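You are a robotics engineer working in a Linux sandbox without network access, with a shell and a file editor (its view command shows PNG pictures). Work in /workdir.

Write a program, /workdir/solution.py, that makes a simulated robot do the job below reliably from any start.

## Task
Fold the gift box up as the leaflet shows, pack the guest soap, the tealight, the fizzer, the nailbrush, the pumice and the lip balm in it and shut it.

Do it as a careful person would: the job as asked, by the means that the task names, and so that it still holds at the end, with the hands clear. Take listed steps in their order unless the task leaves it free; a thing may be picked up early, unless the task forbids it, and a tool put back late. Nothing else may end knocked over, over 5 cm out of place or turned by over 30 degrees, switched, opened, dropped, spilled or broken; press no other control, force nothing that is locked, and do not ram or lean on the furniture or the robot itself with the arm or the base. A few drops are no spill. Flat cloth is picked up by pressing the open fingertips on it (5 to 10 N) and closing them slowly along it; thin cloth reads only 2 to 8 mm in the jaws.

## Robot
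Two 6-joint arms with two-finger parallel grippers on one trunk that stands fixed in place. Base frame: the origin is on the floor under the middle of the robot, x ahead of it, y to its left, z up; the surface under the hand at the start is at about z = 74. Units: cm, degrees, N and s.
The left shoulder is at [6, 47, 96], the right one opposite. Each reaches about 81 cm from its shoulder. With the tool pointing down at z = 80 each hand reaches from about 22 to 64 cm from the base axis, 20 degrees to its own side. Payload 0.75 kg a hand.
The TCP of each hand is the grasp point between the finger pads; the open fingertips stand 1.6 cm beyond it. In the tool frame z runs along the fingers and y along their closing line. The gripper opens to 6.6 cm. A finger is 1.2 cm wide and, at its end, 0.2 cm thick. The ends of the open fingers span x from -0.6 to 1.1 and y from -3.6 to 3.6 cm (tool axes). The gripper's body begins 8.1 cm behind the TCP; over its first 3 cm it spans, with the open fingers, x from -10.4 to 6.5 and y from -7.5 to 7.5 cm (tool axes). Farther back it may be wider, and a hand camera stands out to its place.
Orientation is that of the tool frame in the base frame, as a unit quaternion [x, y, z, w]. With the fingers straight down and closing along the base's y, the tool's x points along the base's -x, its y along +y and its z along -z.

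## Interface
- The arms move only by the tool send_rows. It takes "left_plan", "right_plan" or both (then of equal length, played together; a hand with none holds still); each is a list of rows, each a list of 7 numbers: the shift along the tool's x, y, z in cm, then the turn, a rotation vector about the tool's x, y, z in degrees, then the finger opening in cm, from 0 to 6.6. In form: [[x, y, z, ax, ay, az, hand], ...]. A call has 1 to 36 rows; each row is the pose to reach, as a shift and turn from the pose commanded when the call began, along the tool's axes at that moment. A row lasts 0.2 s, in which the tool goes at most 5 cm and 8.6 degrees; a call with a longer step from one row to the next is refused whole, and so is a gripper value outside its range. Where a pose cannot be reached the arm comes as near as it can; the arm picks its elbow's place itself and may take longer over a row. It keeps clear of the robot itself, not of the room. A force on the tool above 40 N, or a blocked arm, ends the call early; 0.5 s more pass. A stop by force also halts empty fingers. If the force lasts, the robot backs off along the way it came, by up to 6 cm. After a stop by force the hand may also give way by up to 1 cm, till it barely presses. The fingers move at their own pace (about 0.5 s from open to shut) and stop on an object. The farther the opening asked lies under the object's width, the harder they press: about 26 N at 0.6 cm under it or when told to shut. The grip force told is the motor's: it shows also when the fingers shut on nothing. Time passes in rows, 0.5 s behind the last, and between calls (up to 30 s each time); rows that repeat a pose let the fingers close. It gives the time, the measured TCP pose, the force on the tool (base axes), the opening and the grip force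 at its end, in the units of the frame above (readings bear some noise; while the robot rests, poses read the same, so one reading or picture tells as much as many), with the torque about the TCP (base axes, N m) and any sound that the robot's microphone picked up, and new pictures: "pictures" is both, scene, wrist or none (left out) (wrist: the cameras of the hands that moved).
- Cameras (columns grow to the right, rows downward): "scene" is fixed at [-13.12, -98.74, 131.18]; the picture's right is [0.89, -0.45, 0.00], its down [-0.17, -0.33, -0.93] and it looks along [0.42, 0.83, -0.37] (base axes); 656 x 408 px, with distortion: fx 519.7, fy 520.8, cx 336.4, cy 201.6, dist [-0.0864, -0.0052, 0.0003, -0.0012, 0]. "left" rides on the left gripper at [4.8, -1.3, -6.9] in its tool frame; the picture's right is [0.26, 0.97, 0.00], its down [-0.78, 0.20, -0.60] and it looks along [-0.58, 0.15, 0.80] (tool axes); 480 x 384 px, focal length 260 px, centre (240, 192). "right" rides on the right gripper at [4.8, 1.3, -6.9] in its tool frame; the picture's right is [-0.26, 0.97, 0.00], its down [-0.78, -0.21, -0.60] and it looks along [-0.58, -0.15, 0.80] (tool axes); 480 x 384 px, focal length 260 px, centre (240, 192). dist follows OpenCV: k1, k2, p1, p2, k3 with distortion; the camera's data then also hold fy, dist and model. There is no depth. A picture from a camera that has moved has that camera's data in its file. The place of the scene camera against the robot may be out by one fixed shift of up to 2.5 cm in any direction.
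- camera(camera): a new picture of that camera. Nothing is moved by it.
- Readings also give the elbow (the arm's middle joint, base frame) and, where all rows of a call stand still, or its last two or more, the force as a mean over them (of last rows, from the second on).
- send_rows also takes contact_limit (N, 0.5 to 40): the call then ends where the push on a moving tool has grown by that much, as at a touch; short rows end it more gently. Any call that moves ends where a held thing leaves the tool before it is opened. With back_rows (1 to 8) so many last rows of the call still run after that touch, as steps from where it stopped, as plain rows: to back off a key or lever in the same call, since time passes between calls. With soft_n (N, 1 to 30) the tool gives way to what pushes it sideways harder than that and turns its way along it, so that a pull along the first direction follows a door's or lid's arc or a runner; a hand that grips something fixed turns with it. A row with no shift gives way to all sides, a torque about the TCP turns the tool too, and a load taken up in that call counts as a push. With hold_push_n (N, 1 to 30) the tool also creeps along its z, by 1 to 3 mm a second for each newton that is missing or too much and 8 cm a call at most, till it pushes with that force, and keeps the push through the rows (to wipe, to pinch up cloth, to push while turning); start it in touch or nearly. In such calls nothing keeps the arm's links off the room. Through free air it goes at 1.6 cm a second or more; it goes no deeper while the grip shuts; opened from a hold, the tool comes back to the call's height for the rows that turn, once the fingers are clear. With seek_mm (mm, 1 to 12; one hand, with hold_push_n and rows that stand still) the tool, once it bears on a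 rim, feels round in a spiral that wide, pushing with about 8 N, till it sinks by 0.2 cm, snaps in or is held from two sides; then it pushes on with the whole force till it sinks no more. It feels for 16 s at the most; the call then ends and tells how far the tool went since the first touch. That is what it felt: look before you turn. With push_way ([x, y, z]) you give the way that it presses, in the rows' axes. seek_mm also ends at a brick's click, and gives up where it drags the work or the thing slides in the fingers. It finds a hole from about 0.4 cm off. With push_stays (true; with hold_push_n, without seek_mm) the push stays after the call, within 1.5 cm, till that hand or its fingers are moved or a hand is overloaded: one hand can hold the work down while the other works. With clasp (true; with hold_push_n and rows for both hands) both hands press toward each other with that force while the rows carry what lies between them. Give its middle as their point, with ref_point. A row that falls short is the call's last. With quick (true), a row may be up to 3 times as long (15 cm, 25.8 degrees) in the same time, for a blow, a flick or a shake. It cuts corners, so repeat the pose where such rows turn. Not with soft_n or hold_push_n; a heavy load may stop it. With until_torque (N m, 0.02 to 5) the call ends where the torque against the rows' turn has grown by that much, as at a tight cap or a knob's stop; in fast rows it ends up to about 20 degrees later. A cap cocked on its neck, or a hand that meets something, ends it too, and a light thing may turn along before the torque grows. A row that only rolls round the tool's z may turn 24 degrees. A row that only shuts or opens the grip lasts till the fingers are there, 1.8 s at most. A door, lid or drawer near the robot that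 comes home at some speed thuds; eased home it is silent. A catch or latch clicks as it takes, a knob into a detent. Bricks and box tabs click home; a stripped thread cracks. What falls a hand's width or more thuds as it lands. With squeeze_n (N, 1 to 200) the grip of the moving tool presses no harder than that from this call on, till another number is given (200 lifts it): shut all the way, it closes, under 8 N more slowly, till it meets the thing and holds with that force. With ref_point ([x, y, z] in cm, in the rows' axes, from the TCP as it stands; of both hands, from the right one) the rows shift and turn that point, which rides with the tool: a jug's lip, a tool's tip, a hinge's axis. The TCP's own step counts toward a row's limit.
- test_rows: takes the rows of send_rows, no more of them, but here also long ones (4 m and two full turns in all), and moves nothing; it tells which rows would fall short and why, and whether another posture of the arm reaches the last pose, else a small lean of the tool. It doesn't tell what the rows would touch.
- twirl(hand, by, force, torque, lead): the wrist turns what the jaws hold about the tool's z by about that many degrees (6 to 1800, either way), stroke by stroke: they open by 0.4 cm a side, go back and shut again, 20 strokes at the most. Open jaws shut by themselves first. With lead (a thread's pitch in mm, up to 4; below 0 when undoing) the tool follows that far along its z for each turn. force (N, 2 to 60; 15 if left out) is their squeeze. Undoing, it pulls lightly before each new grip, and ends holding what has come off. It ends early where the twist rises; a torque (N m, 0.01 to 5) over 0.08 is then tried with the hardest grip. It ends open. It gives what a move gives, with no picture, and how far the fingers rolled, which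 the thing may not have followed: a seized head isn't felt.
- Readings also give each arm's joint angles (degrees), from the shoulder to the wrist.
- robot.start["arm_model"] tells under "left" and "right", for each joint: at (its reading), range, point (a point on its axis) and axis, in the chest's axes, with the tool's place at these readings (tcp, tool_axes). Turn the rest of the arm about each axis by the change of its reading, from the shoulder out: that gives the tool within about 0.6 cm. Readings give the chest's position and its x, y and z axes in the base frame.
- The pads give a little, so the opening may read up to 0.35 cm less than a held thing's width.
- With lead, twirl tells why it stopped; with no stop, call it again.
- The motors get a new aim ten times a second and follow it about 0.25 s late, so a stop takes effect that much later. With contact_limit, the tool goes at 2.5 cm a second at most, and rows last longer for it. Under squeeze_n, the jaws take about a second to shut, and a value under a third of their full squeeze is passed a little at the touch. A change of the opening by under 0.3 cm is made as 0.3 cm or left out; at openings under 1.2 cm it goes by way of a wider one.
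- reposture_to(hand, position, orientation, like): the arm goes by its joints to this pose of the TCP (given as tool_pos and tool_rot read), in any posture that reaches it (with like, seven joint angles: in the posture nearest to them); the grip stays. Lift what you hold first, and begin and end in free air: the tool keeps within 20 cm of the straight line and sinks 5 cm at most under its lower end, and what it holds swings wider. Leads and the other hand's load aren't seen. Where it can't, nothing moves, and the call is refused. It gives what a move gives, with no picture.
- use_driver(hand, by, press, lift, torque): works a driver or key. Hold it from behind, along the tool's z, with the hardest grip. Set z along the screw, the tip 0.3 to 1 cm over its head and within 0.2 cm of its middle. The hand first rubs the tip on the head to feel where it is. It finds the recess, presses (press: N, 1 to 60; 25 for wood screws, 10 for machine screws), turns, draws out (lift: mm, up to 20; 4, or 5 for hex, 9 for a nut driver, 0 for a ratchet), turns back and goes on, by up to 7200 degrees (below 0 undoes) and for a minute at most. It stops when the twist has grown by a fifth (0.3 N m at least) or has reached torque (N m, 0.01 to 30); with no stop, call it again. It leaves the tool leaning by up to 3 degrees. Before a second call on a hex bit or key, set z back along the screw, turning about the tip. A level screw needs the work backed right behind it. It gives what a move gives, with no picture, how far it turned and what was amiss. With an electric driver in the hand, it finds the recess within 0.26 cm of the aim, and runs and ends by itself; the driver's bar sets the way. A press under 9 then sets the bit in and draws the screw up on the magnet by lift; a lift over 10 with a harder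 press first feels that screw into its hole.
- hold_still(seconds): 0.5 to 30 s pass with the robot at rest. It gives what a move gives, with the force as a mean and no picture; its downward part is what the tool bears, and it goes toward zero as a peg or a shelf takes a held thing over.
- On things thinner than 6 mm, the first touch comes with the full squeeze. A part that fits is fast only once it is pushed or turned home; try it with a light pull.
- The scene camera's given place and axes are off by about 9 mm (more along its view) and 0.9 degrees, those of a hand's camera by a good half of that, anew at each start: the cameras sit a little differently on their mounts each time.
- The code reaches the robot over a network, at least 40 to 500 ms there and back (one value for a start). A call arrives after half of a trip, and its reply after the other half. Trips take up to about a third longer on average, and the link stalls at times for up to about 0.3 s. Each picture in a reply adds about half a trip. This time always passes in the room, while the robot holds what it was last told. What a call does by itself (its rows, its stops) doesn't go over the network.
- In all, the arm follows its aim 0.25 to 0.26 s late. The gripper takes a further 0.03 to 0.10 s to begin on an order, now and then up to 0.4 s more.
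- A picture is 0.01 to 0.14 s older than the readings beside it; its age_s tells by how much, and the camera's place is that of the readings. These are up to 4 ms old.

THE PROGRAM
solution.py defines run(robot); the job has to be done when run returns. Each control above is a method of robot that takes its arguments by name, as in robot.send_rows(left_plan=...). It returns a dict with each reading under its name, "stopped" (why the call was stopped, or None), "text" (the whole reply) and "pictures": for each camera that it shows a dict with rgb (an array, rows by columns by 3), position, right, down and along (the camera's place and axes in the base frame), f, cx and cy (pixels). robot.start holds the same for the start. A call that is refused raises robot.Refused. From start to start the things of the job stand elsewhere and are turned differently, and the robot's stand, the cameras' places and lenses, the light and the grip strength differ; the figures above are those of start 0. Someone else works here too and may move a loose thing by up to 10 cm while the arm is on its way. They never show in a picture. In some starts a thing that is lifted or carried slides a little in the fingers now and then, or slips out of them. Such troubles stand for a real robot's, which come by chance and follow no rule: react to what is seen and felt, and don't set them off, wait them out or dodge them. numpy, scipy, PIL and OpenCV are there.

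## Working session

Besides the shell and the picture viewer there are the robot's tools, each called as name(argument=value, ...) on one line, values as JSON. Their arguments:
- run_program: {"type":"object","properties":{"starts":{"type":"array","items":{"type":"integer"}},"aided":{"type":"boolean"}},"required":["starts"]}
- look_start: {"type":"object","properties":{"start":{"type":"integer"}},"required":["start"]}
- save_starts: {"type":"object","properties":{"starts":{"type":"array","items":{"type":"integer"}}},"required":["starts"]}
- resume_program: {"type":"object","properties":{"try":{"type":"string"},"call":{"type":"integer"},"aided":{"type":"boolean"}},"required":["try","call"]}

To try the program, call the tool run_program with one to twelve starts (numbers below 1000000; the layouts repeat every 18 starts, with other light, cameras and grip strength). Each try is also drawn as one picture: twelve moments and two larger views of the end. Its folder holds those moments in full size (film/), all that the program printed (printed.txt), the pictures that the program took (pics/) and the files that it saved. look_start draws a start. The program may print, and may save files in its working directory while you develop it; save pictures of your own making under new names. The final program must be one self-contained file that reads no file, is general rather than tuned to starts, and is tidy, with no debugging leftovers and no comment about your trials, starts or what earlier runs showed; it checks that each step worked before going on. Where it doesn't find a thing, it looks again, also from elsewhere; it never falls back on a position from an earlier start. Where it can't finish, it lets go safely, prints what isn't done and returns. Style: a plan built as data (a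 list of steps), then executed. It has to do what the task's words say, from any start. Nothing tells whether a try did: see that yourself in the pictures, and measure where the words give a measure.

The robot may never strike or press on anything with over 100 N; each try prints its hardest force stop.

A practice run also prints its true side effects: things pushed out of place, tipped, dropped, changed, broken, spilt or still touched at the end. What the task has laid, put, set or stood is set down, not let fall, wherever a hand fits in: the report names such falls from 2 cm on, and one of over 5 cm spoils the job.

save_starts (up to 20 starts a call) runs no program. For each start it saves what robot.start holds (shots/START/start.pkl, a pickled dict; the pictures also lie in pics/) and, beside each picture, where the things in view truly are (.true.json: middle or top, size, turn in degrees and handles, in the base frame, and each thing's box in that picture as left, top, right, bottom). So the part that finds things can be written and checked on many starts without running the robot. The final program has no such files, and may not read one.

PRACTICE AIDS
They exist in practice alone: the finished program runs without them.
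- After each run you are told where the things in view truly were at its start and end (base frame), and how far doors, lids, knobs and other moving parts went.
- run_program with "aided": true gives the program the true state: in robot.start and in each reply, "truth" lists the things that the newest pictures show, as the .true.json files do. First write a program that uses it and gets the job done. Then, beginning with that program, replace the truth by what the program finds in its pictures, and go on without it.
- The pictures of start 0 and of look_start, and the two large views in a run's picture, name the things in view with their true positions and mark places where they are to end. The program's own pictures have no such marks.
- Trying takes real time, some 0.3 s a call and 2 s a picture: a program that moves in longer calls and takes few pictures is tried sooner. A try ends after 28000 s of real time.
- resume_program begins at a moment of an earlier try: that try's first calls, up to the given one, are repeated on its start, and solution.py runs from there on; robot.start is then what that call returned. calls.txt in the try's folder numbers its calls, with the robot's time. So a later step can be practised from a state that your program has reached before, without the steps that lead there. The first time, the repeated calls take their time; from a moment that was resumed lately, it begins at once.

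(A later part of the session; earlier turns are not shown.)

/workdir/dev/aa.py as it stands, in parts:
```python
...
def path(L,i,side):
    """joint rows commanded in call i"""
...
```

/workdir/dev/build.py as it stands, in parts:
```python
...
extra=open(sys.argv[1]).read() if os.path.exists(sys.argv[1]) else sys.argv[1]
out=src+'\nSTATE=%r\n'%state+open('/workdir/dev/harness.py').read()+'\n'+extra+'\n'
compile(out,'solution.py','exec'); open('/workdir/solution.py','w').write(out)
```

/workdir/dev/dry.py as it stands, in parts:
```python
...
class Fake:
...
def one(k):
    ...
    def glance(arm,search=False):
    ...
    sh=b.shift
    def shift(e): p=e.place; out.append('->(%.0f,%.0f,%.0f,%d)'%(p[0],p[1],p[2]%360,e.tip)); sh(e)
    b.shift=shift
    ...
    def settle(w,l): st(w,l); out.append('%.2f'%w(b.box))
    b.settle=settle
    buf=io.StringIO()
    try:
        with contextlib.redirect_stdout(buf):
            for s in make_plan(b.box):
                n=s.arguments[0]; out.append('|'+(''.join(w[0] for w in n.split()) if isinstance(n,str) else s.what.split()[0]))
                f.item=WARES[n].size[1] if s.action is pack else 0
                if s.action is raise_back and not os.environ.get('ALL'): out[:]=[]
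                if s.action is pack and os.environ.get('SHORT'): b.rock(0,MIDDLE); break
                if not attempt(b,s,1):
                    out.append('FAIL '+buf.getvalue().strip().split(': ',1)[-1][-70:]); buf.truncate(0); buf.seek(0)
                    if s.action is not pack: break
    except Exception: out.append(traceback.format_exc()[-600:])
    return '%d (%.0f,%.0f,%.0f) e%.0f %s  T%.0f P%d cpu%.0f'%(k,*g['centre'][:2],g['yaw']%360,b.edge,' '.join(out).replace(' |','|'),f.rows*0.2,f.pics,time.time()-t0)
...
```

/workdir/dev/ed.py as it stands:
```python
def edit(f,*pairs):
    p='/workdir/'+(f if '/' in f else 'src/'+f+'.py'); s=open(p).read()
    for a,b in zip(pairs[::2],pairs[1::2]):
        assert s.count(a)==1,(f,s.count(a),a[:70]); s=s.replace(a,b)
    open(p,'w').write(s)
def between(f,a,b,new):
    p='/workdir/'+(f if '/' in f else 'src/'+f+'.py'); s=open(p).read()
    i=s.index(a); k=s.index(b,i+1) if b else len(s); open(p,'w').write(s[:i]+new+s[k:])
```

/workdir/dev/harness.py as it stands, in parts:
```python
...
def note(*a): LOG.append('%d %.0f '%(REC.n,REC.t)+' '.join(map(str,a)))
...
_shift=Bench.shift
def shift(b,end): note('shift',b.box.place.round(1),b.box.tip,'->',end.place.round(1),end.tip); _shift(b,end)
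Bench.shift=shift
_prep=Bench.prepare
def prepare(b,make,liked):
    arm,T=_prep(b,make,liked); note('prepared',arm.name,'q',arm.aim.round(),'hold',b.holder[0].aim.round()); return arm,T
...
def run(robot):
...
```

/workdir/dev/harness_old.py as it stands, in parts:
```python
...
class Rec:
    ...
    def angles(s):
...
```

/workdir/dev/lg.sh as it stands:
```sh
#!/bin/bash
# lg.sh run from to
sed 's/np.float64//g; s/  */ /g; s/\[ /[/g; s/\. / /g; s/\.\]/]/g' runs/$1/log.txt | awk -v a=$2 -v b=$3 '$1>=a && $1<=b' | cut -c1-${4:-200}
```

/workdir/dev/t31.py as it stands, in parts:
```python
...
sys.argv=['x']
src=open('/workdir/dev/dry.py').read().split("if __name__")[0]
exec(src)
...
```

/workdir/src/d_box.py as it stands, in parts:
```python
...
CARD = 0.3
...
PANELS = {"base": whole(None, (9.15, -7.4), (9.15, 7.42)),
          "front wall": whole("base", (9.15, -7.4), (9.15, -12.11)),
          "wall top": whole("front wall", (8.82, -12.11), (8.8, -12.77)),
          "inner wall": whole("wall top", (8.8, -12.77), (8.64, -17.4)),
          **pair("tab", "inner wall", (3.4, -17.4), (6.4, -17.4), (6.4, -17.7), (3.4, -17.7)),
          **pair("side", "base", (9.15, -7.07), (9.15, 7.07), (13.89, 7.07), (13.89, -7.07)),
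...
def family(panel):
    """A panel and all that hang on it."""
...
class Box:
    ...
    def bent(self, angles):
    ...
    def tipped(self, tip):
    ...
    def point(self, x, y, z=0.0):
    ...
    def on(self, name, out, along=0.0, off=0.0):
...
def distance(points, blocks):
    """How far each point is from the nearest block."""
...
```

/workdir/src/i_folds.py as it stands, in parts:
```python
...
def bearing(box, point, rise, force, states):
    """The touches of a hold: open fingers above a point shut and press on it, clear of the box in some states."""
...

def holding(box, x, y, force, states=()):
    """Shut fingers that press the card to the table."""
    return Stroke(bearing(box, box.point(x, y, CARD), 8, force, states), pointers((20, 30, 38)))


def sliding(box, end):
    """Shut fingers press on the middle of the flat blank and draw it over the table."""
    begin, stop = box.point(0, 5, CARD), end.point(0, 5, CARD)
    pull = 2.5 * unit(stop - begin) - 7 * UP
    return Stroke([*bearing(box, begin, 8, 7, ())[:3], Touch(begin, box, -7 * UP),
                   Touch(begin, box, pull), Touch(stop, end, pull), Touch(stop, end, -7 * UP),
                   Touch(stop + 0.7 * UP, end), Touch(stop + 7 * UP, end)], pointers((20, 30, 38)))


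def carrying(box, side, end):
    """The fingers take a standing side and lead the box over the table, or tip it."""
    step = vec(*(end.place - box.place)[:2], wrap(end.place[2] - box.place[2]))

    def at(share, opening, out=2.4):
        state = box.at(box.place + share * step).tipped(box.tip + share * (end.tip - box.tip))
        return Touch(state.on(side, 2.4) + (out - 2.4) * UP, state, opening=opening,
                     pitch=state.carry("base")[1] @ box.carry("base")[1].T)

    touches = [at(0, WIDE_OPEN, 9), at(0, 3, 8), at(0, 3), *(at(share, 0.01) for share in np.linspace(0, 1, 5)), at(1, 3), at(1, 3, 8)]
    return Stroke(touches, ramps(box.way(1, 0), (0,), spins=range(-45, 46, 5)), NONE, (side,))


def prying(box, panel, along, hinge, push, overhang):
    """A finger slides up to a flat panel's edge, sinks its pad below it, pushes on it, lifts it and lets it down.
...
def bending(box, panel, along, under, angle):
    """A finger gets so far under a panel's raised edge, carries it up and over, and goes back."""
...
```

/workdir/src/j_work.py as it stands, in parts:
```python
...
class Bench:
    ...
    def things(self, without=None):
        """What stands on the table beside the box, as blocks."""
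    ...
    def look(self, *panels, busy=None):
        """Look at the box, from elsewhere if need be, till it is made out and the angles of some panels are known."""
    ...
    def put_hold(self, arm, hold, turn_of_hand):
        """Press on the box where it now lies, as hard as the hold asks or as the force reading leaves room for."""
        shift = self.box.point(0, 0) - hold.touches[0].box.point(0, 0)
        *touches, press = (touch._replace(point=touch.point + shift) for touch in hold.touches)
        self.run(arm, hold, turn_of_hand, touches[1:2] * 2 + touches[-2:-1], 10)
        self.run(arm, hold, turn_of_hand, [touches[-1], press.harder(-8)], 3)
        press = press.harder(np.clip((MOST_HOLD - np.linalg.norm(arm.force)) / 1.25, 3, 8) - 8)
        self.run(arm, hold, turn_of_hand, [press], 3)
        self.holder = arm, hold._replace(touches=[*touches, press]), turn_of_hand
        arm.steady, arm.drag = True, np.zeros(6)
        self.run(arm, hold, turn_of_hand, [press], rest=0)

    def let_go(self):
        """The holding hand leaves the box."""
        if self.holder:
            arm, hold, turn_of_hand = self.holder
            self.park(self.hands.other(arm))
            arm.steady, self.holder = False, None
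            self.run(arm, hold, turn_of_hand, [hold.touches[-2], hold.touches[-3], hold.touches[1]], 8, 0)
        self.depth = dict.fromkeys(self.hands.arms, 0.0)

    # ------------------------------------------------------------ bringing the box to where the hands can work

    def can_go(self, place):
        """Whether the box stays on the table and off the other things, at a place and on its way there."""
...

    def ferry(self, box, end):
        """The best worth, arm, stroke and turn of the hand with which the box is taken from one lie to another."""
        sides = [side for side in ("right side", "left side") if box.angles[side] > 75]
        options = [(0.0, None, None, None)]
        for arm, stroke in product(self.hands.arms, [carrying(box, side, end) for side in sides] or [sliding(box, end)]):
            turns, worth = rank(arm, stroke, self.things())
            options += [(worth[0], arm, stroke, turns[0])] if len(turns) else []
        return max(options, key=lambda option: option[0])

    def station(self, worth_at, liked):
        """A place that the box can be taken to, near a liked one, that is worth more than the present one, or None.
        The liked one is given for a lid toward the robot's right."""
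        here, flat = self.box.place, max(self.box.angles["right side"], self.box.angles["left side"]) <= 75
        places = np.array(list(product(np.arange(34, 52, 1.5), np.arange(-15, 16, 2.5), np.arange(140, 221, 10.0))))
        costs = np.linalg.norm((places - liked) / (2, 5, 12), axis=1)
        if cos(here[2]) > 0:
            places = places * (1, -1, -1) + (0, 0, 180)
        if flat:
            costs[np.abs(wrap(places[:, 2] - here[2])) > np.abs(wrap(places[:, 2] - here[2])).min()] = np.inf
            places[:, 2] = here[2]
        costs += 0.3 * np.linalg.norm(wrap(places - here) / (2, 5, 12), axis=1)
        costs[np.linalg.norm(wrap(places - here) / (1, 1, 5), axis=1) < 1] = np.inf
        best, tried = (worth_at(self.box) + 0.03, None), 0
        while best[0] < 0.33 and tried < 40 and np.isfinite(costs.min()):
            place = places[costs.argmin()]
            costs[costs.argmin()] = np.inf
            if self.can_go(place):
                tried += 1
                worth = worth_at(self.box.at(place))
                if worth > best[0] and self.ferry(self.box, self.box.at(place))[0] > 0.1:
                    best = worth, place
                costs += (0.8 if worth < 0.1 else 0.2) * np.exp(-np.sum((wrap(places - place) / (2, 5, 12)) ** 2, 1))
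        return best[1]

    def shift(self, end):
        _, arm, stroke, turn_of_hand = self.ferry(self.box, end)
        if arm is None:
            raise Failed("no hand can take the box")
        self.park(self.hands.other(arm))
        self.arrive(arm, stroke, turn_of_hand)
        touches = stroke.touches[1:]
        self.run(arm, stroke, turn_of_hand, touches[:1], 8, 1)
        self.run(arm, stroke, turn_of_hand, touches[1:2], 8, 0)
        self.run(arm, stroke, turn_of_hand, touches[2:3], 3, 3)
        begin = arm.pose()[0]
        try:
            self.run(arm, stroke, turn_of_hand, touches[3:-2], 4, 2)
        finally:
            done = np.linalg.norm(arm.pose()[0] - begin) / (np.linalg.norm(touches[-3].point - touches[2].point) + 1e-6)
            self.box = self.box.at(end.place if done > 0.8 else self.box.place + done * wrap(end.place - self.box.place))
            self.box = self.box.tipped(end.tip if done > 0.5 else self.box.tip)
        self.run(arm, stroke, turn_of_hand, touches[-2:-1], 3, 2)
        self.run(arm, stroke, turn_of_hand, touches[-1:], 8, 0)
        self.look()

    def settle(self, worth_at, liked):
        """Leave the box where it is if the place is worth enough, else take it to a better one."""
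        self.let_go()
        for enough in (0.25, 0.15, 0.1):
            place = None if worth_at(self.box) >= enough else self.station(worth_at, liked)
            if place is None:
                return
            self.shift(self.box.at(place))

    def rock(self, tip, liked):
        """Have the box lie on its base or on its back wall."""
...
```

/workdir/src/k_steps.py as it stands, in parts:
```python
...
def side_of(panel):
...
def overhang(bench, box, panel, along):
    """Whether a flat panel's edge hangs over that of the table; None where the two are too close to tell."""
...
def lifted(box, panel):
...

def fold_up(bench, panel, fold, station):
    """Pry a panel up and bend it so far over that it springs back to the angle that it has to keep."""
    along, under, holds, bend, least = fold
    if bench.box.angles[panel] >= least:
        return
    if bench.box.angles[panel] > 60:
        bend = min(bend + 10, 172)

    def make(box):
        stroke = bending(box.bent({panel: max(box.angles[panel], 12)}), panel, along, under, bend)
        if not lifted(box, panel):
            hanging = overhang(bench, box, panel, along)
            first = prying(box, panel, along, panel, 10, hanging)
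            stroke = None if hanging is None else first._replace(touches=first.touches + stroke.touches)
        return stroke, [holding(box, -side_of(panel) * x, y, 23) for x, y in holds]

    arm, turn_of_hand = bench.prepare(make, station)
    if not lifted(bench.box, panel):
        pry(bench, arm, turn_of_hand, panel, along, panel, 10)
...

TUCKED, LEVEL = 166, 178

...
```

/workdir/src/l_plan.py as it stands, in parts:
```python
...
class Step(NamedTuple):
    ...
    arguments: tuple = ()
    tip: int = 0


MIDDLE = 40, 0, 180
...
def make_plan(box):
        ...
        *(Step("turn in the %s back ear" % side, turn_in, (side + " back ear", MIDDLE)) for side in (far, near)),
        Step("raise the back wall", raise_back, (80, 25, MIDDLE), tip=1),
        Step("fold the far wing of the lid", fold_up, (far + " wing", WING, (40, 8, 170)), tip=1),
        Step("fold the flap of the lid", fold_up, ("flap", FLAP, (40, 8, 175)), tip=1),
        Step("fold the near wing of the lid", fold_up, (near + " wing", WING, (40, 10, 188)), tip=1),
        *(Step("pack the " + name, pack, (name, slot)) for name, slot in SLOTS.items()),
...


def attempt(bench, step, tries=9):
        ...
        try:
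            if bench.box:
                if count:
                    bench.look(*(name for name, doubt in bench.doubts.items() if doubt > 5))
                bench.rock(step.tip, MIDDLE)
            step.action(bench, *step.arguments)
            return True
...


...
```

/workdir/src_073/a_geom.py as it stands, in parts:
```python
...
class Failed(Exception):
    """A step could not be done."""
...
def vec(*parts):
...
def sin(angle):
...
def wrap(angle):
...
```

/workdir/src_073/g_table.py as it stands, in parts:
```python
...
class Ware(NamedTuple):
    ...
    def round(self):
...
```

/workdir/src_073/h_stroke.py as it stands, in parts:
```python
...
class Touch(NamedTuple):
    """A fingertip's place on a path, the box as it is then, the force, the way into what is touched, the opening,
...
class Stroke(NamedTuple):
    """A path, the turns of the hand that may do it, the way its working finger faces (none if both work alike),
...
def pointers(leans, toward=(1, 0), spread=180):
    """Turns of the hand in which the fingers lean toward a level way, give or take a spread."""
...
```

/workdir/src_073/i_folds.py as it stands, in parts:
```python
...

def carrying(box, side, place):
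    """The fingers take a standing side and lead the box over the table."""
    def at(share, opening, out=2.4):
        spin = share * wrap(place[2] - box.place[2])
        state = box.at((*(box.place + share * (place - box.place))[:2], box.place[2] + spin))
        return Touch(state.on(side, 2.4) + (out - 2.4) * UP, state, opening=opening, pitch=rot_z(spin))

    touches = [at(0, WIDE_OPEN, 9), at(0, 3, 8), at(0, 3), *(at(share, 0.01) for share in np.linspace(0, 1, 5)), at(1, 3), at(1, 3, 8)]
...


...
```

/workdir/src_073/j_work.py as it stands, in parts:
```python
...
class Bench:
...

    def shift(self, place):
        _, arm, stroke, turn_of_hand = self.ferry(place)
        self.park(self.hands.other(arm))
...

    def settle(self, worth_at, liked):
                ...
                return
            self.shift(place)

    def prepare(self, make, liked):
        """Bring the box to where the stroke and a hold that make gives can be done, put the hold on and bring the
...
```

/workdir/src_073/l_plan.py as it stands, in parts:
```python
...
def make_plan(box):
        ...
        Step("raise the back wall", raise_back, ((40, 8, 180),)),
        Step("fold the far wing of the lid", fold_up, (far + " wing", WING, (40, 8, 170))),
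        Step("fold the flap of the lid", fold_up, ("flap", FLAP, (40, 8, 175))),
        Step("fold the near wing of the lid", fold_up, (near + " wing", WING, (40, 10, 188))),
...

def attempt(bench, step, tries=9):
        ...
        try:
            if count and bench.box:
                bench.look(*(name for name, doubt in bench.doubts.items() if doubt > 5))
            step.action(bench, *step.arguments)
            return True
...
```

```bash
cd /workdir; python - <<'E'
import sys; sys.path.insert(0,'dev')
from ed import *
between('i_folds','def holding(','    begin, stop =','''def holding(box, x, y, force, states=()):
    """Shut fingers that press the card to the table. Behind the base they tip the box onto its back wall."""
    laid = box.tipped(int(y > PANELS["back wall"].crease[1]))
    rise = 8 + (laid.tip - box.tip) * (y - PANELS["back wall"].crease[1]) * sin(box.slope)
    first, *touches = bearing(laid, box.point(x, y, CARD), rise, force, states)
    return Stroke([first._replace(box=box), *touches], pointers((20, 30, 38)))


def sliding(box, place):
    """Shut fingers press on the middle of the flat blank and draw it over the table."""
    end = box.at(place)
''')
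between('i_folds','def carrying(box, side, end):','        return Touch(state.on(side, 2.4)','''def carrying(box, side, place):
    """The fingers take a standing side, lead the box over the table and leave it on its base."""
    step = vec(*(place - box.place)[:2], wrap(place[2] - box.place[2]))

    def at(share, opening, out=2.4):
        state = box.at(box.place + share * step).tipped(box.tip * (1 - share))
''')
edit('j_work','''    def ferry(self, box, end):
        """The best worth, arm, stroke and turn of the hand with which the box is taken from one lie to another."""''','''    def ferry(self, box, place):
        """The best worth, arm, stroke and turn of the hand with which the box is taken to a place."""''',
'[carrying(box, side, end) for side in sides] or [sliding(box, end)]','[carrying(box, side, place) for side in sides] or [sliding(box, place)]',
'self.ferry(self.box, self.box.at(place))[0] > 0.1','self.ferry(self.box, place)[0] > 0.1',
'worth = worth_at(self.box.at(place))','worth = worth_at(self.box.at(place).tipped(0))',
'''    def shift(self, end):
        _, arm, stroke, turn_of_hand = self.ferry(self.box, end)''','''    def shift(self, place):
        _, arm, stroke, turn_of_hand = self.ferry(self.box, place)''',
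'''            self.box = self.box.at(end.place if done > 0.8 else self.box.place + done * wrap(end.place - self.box.place))
            self.box = self.box.tipped(end.tip if done > 0.5 else self.box.tip)
''','''            self.box = self.box.at(place if done > 0.8 else self.box.place + done * wrap(place - self.box.place)).tipped(0)
''')
between('j_work','            self.shift(self.box.at(place))','    def prepare(','''            self.shift(place)

''')
edit('j_work','''        self.run(arm, hold, turn_of_hand, touches[1:2] * 2 + touches[-2:-1], 10)
''','''        self.box = self.box.tipped(press.box.tip)
        self.run(arm, hold, turn_of_hand, touches[1:2] * 2 + touches[-2:-1], 7 if self.box.tip else 10)
''','''        """The holding hand leaves the box."""
        if self.holder:
''','''        """The holding hand leaves the box, which may rock forward then if it was tipped."""
        if self.holder:
''','''[hold.touches[-2], hold.touches[-3], hold.touches[1]], 8, 0)
''','''[hold.touches[-2], hold.touches[-3], hold.touches[1]], 8, 0)
            if self.box.tip:
                self.run(arm, hold, turn_of_hand, hold.touches[:1], rest=5, pictures="wrist")
                if not self.glance(arm):
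                    self.look()
''')
between('k_steps','''        stroke = bending(box.bent({panel: max(box.angles[panel], 12)})''','''    arm, turn_of_hand = bench.prepare(make, station)
    if not lifted(bench.box, panel):''','''        laid = box.tipped(int(PANELS[panel].parent == "lid"))
        if laid.tip and distance(vec(*(box.point(*spot) for spot in LID_AREA)), bench.things()).min() < 0.8:
            return None, []
        stroke = bending(laid.bent({panel: max(box.angles[panel], 12)}), panel, along, under, bend)
        if not lifted(laid, panel):
            hanging = overhang(bench, laid, panel, along)
            first = prying(laid, panel, along, panel, 10, hanging)
            stroke = None if hanging is None else first._replace(touches=first.touches + stroke.touches)
        return stroke, [holding(box, -side_of(panel) * x, y, 23) for x, y in holds]

''')
edit('k_steps','''def fold_up(bench, panel, fold, station):''','''LID_AREA = list(product(range(-8, 9, 2), range(12, 27, 2)))


def fold_up(bench, panel, fold, station):''','''TUCKED, LEVEL =''','''def set_down(bench, station):
    """Bring a box that lies on its back wall down onto its base."""
    bench.let_go()
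    if bench.box.tip:
        bench.settle(lambda box: bench.ferry(box, box.place)[0], station)
    if bench.box.tip:
        bench.shift(bench.box.place)
    if bench.box.tip:
        raise Failed("the box stays on its back wall")


TUCKED, LEVEL =''')
edit('l_plan','''    tip: int = 0
''','','''(80, 25, MIDDLE), tip=1)''','(80, 25, MIDDLE))','(40, 8, 170)), tip=1)','(40, 8, 170)))','(40, 8, 175)), tip=1)','(40, 8, 175)))','(40, 10, 188)), tip=1),','''(40, 10, 195))),
        Step("set the box on its base", set_down, (MIDDLE,)),''',
'''            if bench.box:
                if count:
                    bench.look(*(name for name, doubt in bench.doubts.items() if doubt > 5))
                bench.rock(step.tip, MIDDLE)
''','''            if count and bench.box:
                bench.look(*(name for name, doubt in bench.doubts.items() if doubt > 5))
''')
edit('dev/harness.py',"""def shift(b,end): note('shift',b.box.place.round(1),b.box.tip,'->',end.place.round(1),end.tip); _shift(b,end)""","""def shift(b,place): note('shift',b.box.place.round(1),b.box.tip,'->',place.round(1)); _shift(b,place)""")
edit('dev/dry.py',"""def shift(e): p=e.place; out.append('->(%.0f,%.0f,%.0f,%d)'%(p[0],p[1],p[2]%360,e.tip)); sh(e)""","""def shift(p): out.append('->(%.0f,%.0f,%.0f)'%(p[0],p[1],p[2]%360)); sh(p)""",
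"b.rock(0,MIDDLE); break","break")
E
grep -n "def vec" -A3 src/a_geom.py; SHORT=1 timeout 550 python dev/dry.py 0 1 2 3
```

```text
28:def vec(*parts):
29-    return np.array(parts, float)
30-
31-
0 (42,11,179) e26 0.76|lw 0.35|f 0.34|rw ->(40,10,200) 0.36|set 0.58 ->(40,10,200)|gs  T656 P55 cpu21
1 (50,-15,14) e25 0.73|rw 0.45|f 0.26|lw ->(40,-12,340) 0.44|set 0.61 ->(40,-12,340)|gs  T652 P55 cpu23
2 (44,-5,172) e25 0.91|lw ->(40,8,170) 0.53|f 0.52|rw ->(40,10,200) 0.36|set 0.55 ->(40,10,200)|gs  T647 P55 cpu13
3 (43,5,164) e27 0.91|lw ->(40,8,170) 0.53|f 0.52|rw ->(40,10,200) 0.36|set 0.58 ->(40,10,200)|gs  T669 P57 cpu15
```

```bash
cd /workdir; python - <<'E'
import sys; sys.path.insert(0,'dev')
from ed import *
edit('k_steps','''LID_AREA = list(product(range(-8, 9, 2), range(12, 27, 2)))


''','''def lid_is_free(bench, box):
    """Whether the lid, its wings and its flap are clear of the things on the table."""
    spots = [box.on(name, out * PANELS[name].length, along * PANELS[name].half)
             for name in family("lid") for out in np.linspace(0, 1, 6) for along in np.linspace(-1, 1, 7)]
    return distance(np.array(spots), bench.things()).min() > 0.5


''','''distance(vec(*(box.point(*spot) for spot in LID_AREA)), bench.things()).min() < 0.8:''','''not lid_is_free(bench, laid):''')
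E
python dev/build.py "TRIES=4" 067_start92:7
```

```text
067_start92 resume call 209
```

resume_program(try="067_start92", call=209, aided=true)

```text
start 92: the program ran to its end; ended at 1088 s after 234 calls; force stops 0; side effects: none; picture: runs/076_start92/film.png
truly, at the start (base frame, cm): gift box middle [44.0, -4.9, 74.1], turned 172.0 degrees; guest soap middle [44.0, 30.3, 74.9], turned -146.0 degrees; gift box inside top [44.0, -5.1, 74.3], turned 172.0 degrees; tealight middle [43.7, 20.1, 74.8], turned 145.0 degrees; fizzer middle [55.6, 30.8, 74.9], turned -121.0 degrees; nailbrush middle [61.4, -27.0, 74.9], turned 167.0 degrees; pumice middle [54.0, -47.4, 74.9], turned -47.0 degrees; lip balm middle [44.1, -40.2, 74.9], turned 29.0 degrees; gift box lid middle [41.4, -23.8, 74.1], turned to 0.0 degrees (shut 90.0, open 0.0); gift box lid flap middle [40.1, -32.5, 74.1], turned to 0.0 degrees (shut 90.0, open 0.0); gift box right lid wing middle [31.0, -22.6, 74.1], turned to 0.0 degrees (shut 90.0, open 0.0); gift box back wall middle [42.7, -14.6, 74.1], turned to -0.0 degrees (shut 90.0, open 0.0); gift box left lid wing middle [51.7, -25.5, 74.1], turned to 0.0 degrees (shut 90.0, open 0.0); gift box right back ear middle [31.3, -12.9, 74.1], turned to 0.0 degrees (shut 90.0, open 0.0); gift box left back ear middle [54.1, -16.1, 74.1], turned to 0.0 degrees (shut 90.0, open 0.0); gift box right front ear middle [34.0, 6.6, 74.1], turned to -0.0 degrees (shut 90.0, open 0.0)
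truly, at the end (base frame, cm): gift box middle [37.0, -6.7, 74.1], turned -176.0 degrees; guest soap middle [41.9, -9.5, 75.2], turned 95.0 degrees; gift box inside top [37.0, -6.9, 74.3], turned -176.0 degrees; tealight middle [35.7, -4.2, 75.1], turned -16.0 degrees; fizzer middle [31.2, -4.2, 75.2], turned 155.0 degrees; nailbrush middle [36.7, -9.9, 75.2], turned -87.0 degrees; pumice middle [32.2, -10.0, 75.2], turned 92.0 degrees; lip balm middle [40.9, -3.8, 75.2], turned -128.0 degrees; gift box back wall middle [37.5, -14.2, 76.5], turned to 87.5 degrees (shut 90.0, open 0.0); gift box left back ear middle [44.0, -13.4, 76.5], turned to 89.4 degrees (shut 90.0, open 0.0); gift box right back ear middle [31.0, -14.2, 76.5], turned to 89.4 degrees (shut 90.0, open 0.0); gift box lid middle [37.1, -7.5, 78.5], turned to 95.2 degrees (shut 90.0, open 0.0); gift box left lid wing middle [45.8, -6.7, 76.7], turned to 89.7 degrees (shut 90.0, open 0.0); gift box left side middle [46.2, -6.2, 76.5], turned to 89.7 degrees (shut 90.0, open 0.0); gift box right lid wing middle [28.4, -7.8, 76.7], turned to 89.8 degrees (shut 90.0, open 0.0); gift box right side middle [27.9, -7.3, 76.5], turned to 90.7 degrees (shut 90.0, open 0.0)
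truly, parts that move: gift box lid turns from 90 (shut) to 0 (open) degrees: 0 at the start, -0.3 to 95.2 on the way, 95.2 at the end; gift box lid flap turns from 90 (shut) to 0 (open) degrees: 0 at the start, 0 to 123.5 on the way, 84.4 at the end; gift box right lid wing turns from 90 (shut) to 0 (open) degrees: 0 at the start, 0 to 172 on the way, 89.8 at the end; gift box back wall turns from 90 (shut) to 0 (open) degrees: -0 at the start, -0 to 90.5 on the way, 87.5 at the end; gift box left lid wing turns from 90 (shut) to 0 (open) degrees: 0 at the start, 0 to 172 on the way, 89.7 at the end; gift box right back ear turns from 90 (shut) to 0 (open) degrees: 0 at the start, 0 to 89.4 on the way, 89.4 at the end; gift box left back ear turns from 90 (shut) to 0 (open) degrees: 0 at the start, 0 to 89.4 on the way, 89.4 at the end; gift box right front ear turns from 90 (shut) to 0 (open) degrees: -0 at the start, -0 to -0 on the way, -0 at the end
379 pack the pumice: the pumice is not in the fingers.
408 pack the lip balm: stopped in row 5 (right hand): the held thing left the tool; the commanded pose is now the 
reached step 19, call 443, t 1088, real 797
```

```bash
cd /workdir; cat > dev/lq.sh <<'E'
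#!/bin/bash
dev/lg.sh $1 $2 $3 ${4:-170} | grep -v " miss \|gap\|sight" | sed 's/WT [0-9]*.81//; s/IW [0-9]*.9[789]//; s/BAD *$//'
E
chmod +x dev/lq.sh; dev/lq.sh 076_start92 209 500
```

```text
209 504 == step 7 raise the back wall
213 515 glance r #0 [(0.97)] err [-0 -0 -0] | FW=90 IW=98 LBE=84 LS=92 RBE=89 RS=92 WT=81 
218 526 glance l #1 [(0.65)] TIP err [-0.1 0 0.1] | 
218 526 prepared left q [32 29 108 78 41 -57] hold [31 45 98 61 46 127]
222 544 glance l* #2 [(0.8)] BW=32~2 TIP err [0.1 0 -0.3] | BW=33 LBE=85 LS=90 RBE=88 
222 544 == step 8 fold the far wing of the lid
225 551 glance r #3 [(0.92)] TIP err [-0 0.2 0.1] | 
225 551 shift [40 -0.1 179.5] 1 -> [40 7.5 170 ]
227 560 glance l #4 [(0.88)] TIP err [-0 0.2 0.4] | 
234 574 glance l* #5 [(0.79)] err [0.1 -0.1 -0.6] | BW=32 
235 579 glance l #6 [(0.78)] err [-0.2 0.2 -0.3] | 
240 592 glance r #7 [(0.96)] TIP err [-0.4 0.1 0.1] | BW=29 LBE=84
240 592 prepared right q [24 37 96 70 44 -98] hold [68 54 75 -23 27 -136]
245 607 glance r #8 [(0.98)] LW=6~4 TIP err [-0.4 0.3 0.4] | LLW=10
246 610 glance r* #9 [(0.96)] TIP err [-0.3 0.1 -0.4] | 
252 628 glance r* #10 [(0.94)] LW=29~2 TIP err [-0.4 0.2 0.6] | LLW=30 
262 645 glance r* #11 [(0.91)] LW=89~2 TIP err [-0.2 0.1 0.4] | LLW=91 
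262 645 == step 9 fold the flap of the lid
265 653 glance l #12 [(0.85)] TIP err [-0.2 0.3 0.7] | 
266 656 glance l #13 [(0.98)] TIP err [-0.1 0.2 0.4] | 
271 668 glance r #14 [(0.92)] TIP err [-0.2 0.1 0.3] | 
271 668 prepared right q [27 39 87 29 83 31] hold [54 56 76 47 29 -131]
276 681 glance r #15 [(0.95)] flap=9~4 TIP err [-0.2 0.1 0.3] | LF=12 
277 685 glance r* #16 [(0.88)] TIP err [-0.1 0.2 0.4] | 
287 702 glance r* #17 [(0.95)] flap=66~2 TIP err [-0.2 0.2 0.4] | LF=65 
287 702 == step 10 fold the near wing of the lid
290 709 glance l #18 [0.0] TIP err [-0.3 -0.8 0.4] | BW=31 
291 712 glance l* #19 [(0.35), (0.36), (0.54)] err [-0.4 -0.2 0.6] | 
291 712 shift [39.7 7.3 170 ] 0 -> [37 7.5 200 ]
292 724 glance l #20 [(0.72)] RS=91~2 err [-0 0.1 0.5] | 
299 736 glance l* #21 [(0.87)] err [0 -0.1 0.5] | 
300 742 glance l #22 [(0.9)] err [-0.1 0.1 0.1] | BW=30 
305 753 glance r #23 [(0.92)] TIP err [-0.1 -0 0.4] | BW=29 
305 753 prepared right q [34 25 115 60 42 63] hold [53 57 71 9 27 -151]
310 767 glance r #24 [(0.91)] RW=1~5 TIP err [-0.3 0 0.2] | 
315 782 glance r* #25 [(0.93)] RW=9~3 TIP err [-0.1 0.1 -0.5] | RLW=9
329 801 glance r* #26 [(0.94)] RW=91~2 TIP err [-0.2 0.2 -0.3] | RLW=91 
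329 801 == step 11 set the box on its base
332 809 glance l #27 [0.0] TIP err [0.1 -0.7 -0.3] | BW=30 
333 812 glance l* #28 [(0.25), (0.36), (0.77)] err [-0.1 -0.2 -0.8] | 
333 812 == step 12 pack the guest soap
339 829 glance l #30 [(0.95)] err [-0.1 0 -0.6] | 
343 837 glance l #31 [(0.87)] err [-0.1 0 0.6] | 
343 837 == step 13 pack the tealight
349 853 glance l #34 [(0.91)] err [-0.2 -0 0.9] | 
353 861 glance l #35 [(0.82)] err [-0.1 0.1 0.9] | 
353 861 == step 14 pack the fizzer
359 875 glance l #38 [(0.94)] err [-0.1 0.2 0.4] | 
363 883 glance l #39 [(0.92)] err [-0.2 0.2 0.5] | 
363 883 == step 15 pack the nailbrush
371 905 glance r #43 [(0.67)] err [-0.4 -0.1 0.7] | 
375 912 glance r #44 [(0.98)] err [-0.4 -0.1 0.6] | 
375 912 == step 16 pack the pumice
379 927 ## Trying to pack the pumice: the pumice is not in the fingers.
382 934 glance l* #47 [(0.61)] err [-0 -0.1 0.3] | 
390 956 glance r #50 [(0.88)] err [-0.4 -0.1 0.4] | 
394 964 glance r #51 [(0.89)] err [-0.4 0 0.4] | RS=91 
394 964 == step 17 pack the lip balm
394 964 shift [36.7 7.7 -159.1] 0 -> [37 -7.5 180 ]
395 968 glance r #53 [(0.8)] err [-0.3 -0.1 0.5] | 
402 982 glance l* #54 [(0.63)] err [-0.1 -0.3 -0.8] | 
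408 998 !! stopped in row 5 (right hand): the held thing left the tool; the commanded pose is now the []
408 998 ## Trying to pack the lip balm: stopped in row 5 (right hand): the held thing left the tool; the commanded pose is now the measured one.
411 1004 glance r* #56 [(0.9)] err [0 -0.2 -0.2] | 
417 1022 glance r #58 [(1.0)] err [-0 -0.1 -0.2] | 
421 1030 glance r #59 [(1.0)] err [-0.1 -0.1 -0.5] | 
421 1030 == step 18 shut the lid
424 1037 glance l #61 [(0.8)] err [0 0 -0.5] | 
429 1046 glance r #62 [(0.85)] err [0.1 0.1 0.5] | FW=91 
429 1046 prepared right q [-8 15 118 49 77 -30] hold [46 44 87 50 42 -131]
442 1086 glance r* #63 [(0.98)] BW=89~2 lid=90~2 err [-0.1 0.1 -0.3] | BW=88 LBE=89 LLW=90 lid=95 RBE=89 RLW=90 BAD  lid 90/95
```

```bash
cd /workdir; cp final_068.py solution.py; rm -rf src_076; cp -r src src_076; dev/lg.sh 076_start92 375 412 200; tail -5 runs/076_start92/printed.txt
```

```text
375 912 glance r #44 [(0.98)] err [-0.4 -0.1 0.6] | BAD WT 89/81 IW 89/98
375 912 == step 16 pack the pumice
376 917 sight #46 pumice True [54.8 -47.2 135 ] [54.3 -47.4 -46.6]
379 927 gap 0.07 of 3.2
379 927 ## Trying to pack the pumice: the pumice is not in the fingers.
382 934 glance l* #47 [(0.61)] err [-0 -0.1 0.3] | BAD WT 89/81 IW 89/98
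384 938 sight #48 pumice True [46.54 -50.74 140 ] [46.1 -50.7 -38.6]
385 940 sight #49 pumice True [46.67 -50.73 142.5 ] [46.1 -50.7 -38.6]
388 949 gap 3.15 of 3.2
390 956 glance r #50 [(0.88)] err [-0.4 -0.1 0.4] | BAD WT 89/81 IW 89/98
391 959 gap 3.15 of 3.2
394 964 glance r #51 [(0.89)] err [-0.4 0 0.4] | RS=91 BAD WT 89/81 IW 89/98
394 964 == step 17 pack the lip balm
394 964 shift [36.7 7.7 -159.1] 0 -> [37 -7.5 180 ]
395 968 glance r #53 [(0.8)] err [-0.3 -0.1 0.5] | BAD WT 89/81 IW 89/98
402 982 glance l* #54 [(0.63)] err [-0.1 -0.3 -0.8] | BAD WT 89/81 IW 89/98
404 988 sight #55 lip balm True [44.8 -40.27 0 ] [44.4 -40.2 29.4]
407 996 gap 3.88 of 4.0
408 998 !! stopped in row 5 (right hand): the held thing left the tool; the commanded pose is now the []
408 998 gap 2.08 of 4.0
408 998 ## Trying to pack the lip balm: stopped in row 5 (right hand): the held thing left the tool; the commanded pose is now the measured one.
411 1004 glance r* #56 [(0.9)] err [0 -0.2 -0.2] | 
412 1009 sight #57 lip balm True [45 -40.47 0 ] [44.7 -40.5 33.4]
379 pack the pumice: the pumice is not in the fingers.
408 pack the lip balm: stopped in row 5 (right hand): the held thing left the tool; the commanded pose is now the 
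reached step 19, call 443, t 1088, real 797
```

View /workdir/runs/076_start92/film.png

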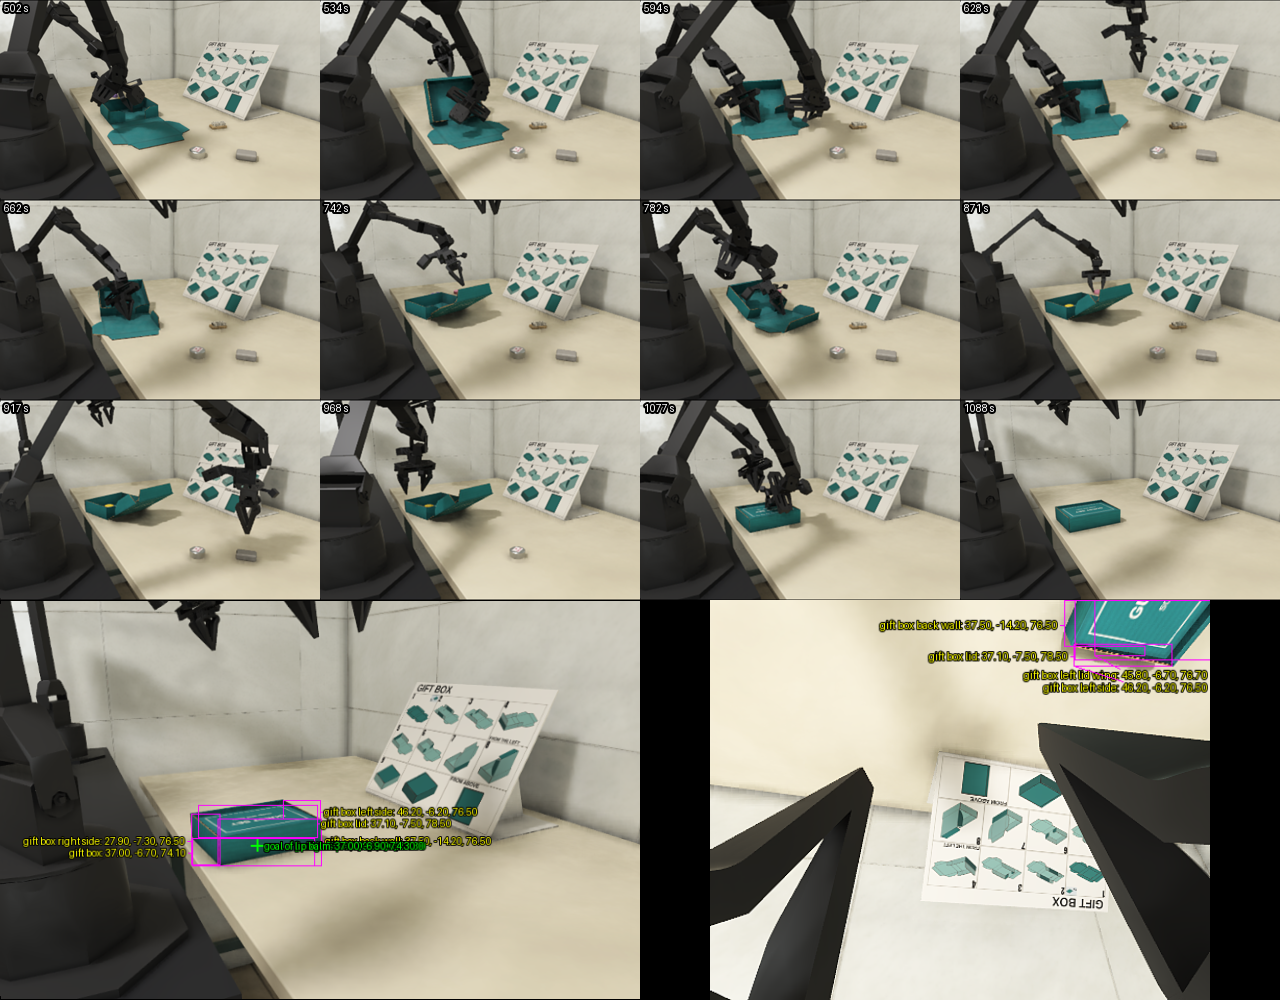

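```bash
cd /workdir && ls && wc -l src/*.py && cmp solution.py final_068.py && echo same && diff -rq src src_076
```

```text
__pycache__
dev
exp
final_064.py
final_068.py
pics
runs
shots
solution.py
src
src_055
src_056
src_061
src_062
src_063
src_064
src_066
src_068
src_073
src_076
src_old
start0
v
   104 src/a_geom.py
   135 src/b_arm.py
   125 src/c_hands.py
   189 src/d_box.py
   152 src/e_view.py
   163 src/f_track.py
   159 src/g_survey.py
   179 src/g_table.py
   105 src/h_stroke.py
   274 src/i_folds.py
   381 src/j_work.py
   577 src/k_steps.py
    69 src/l_plan.py
  2612 total
same
```

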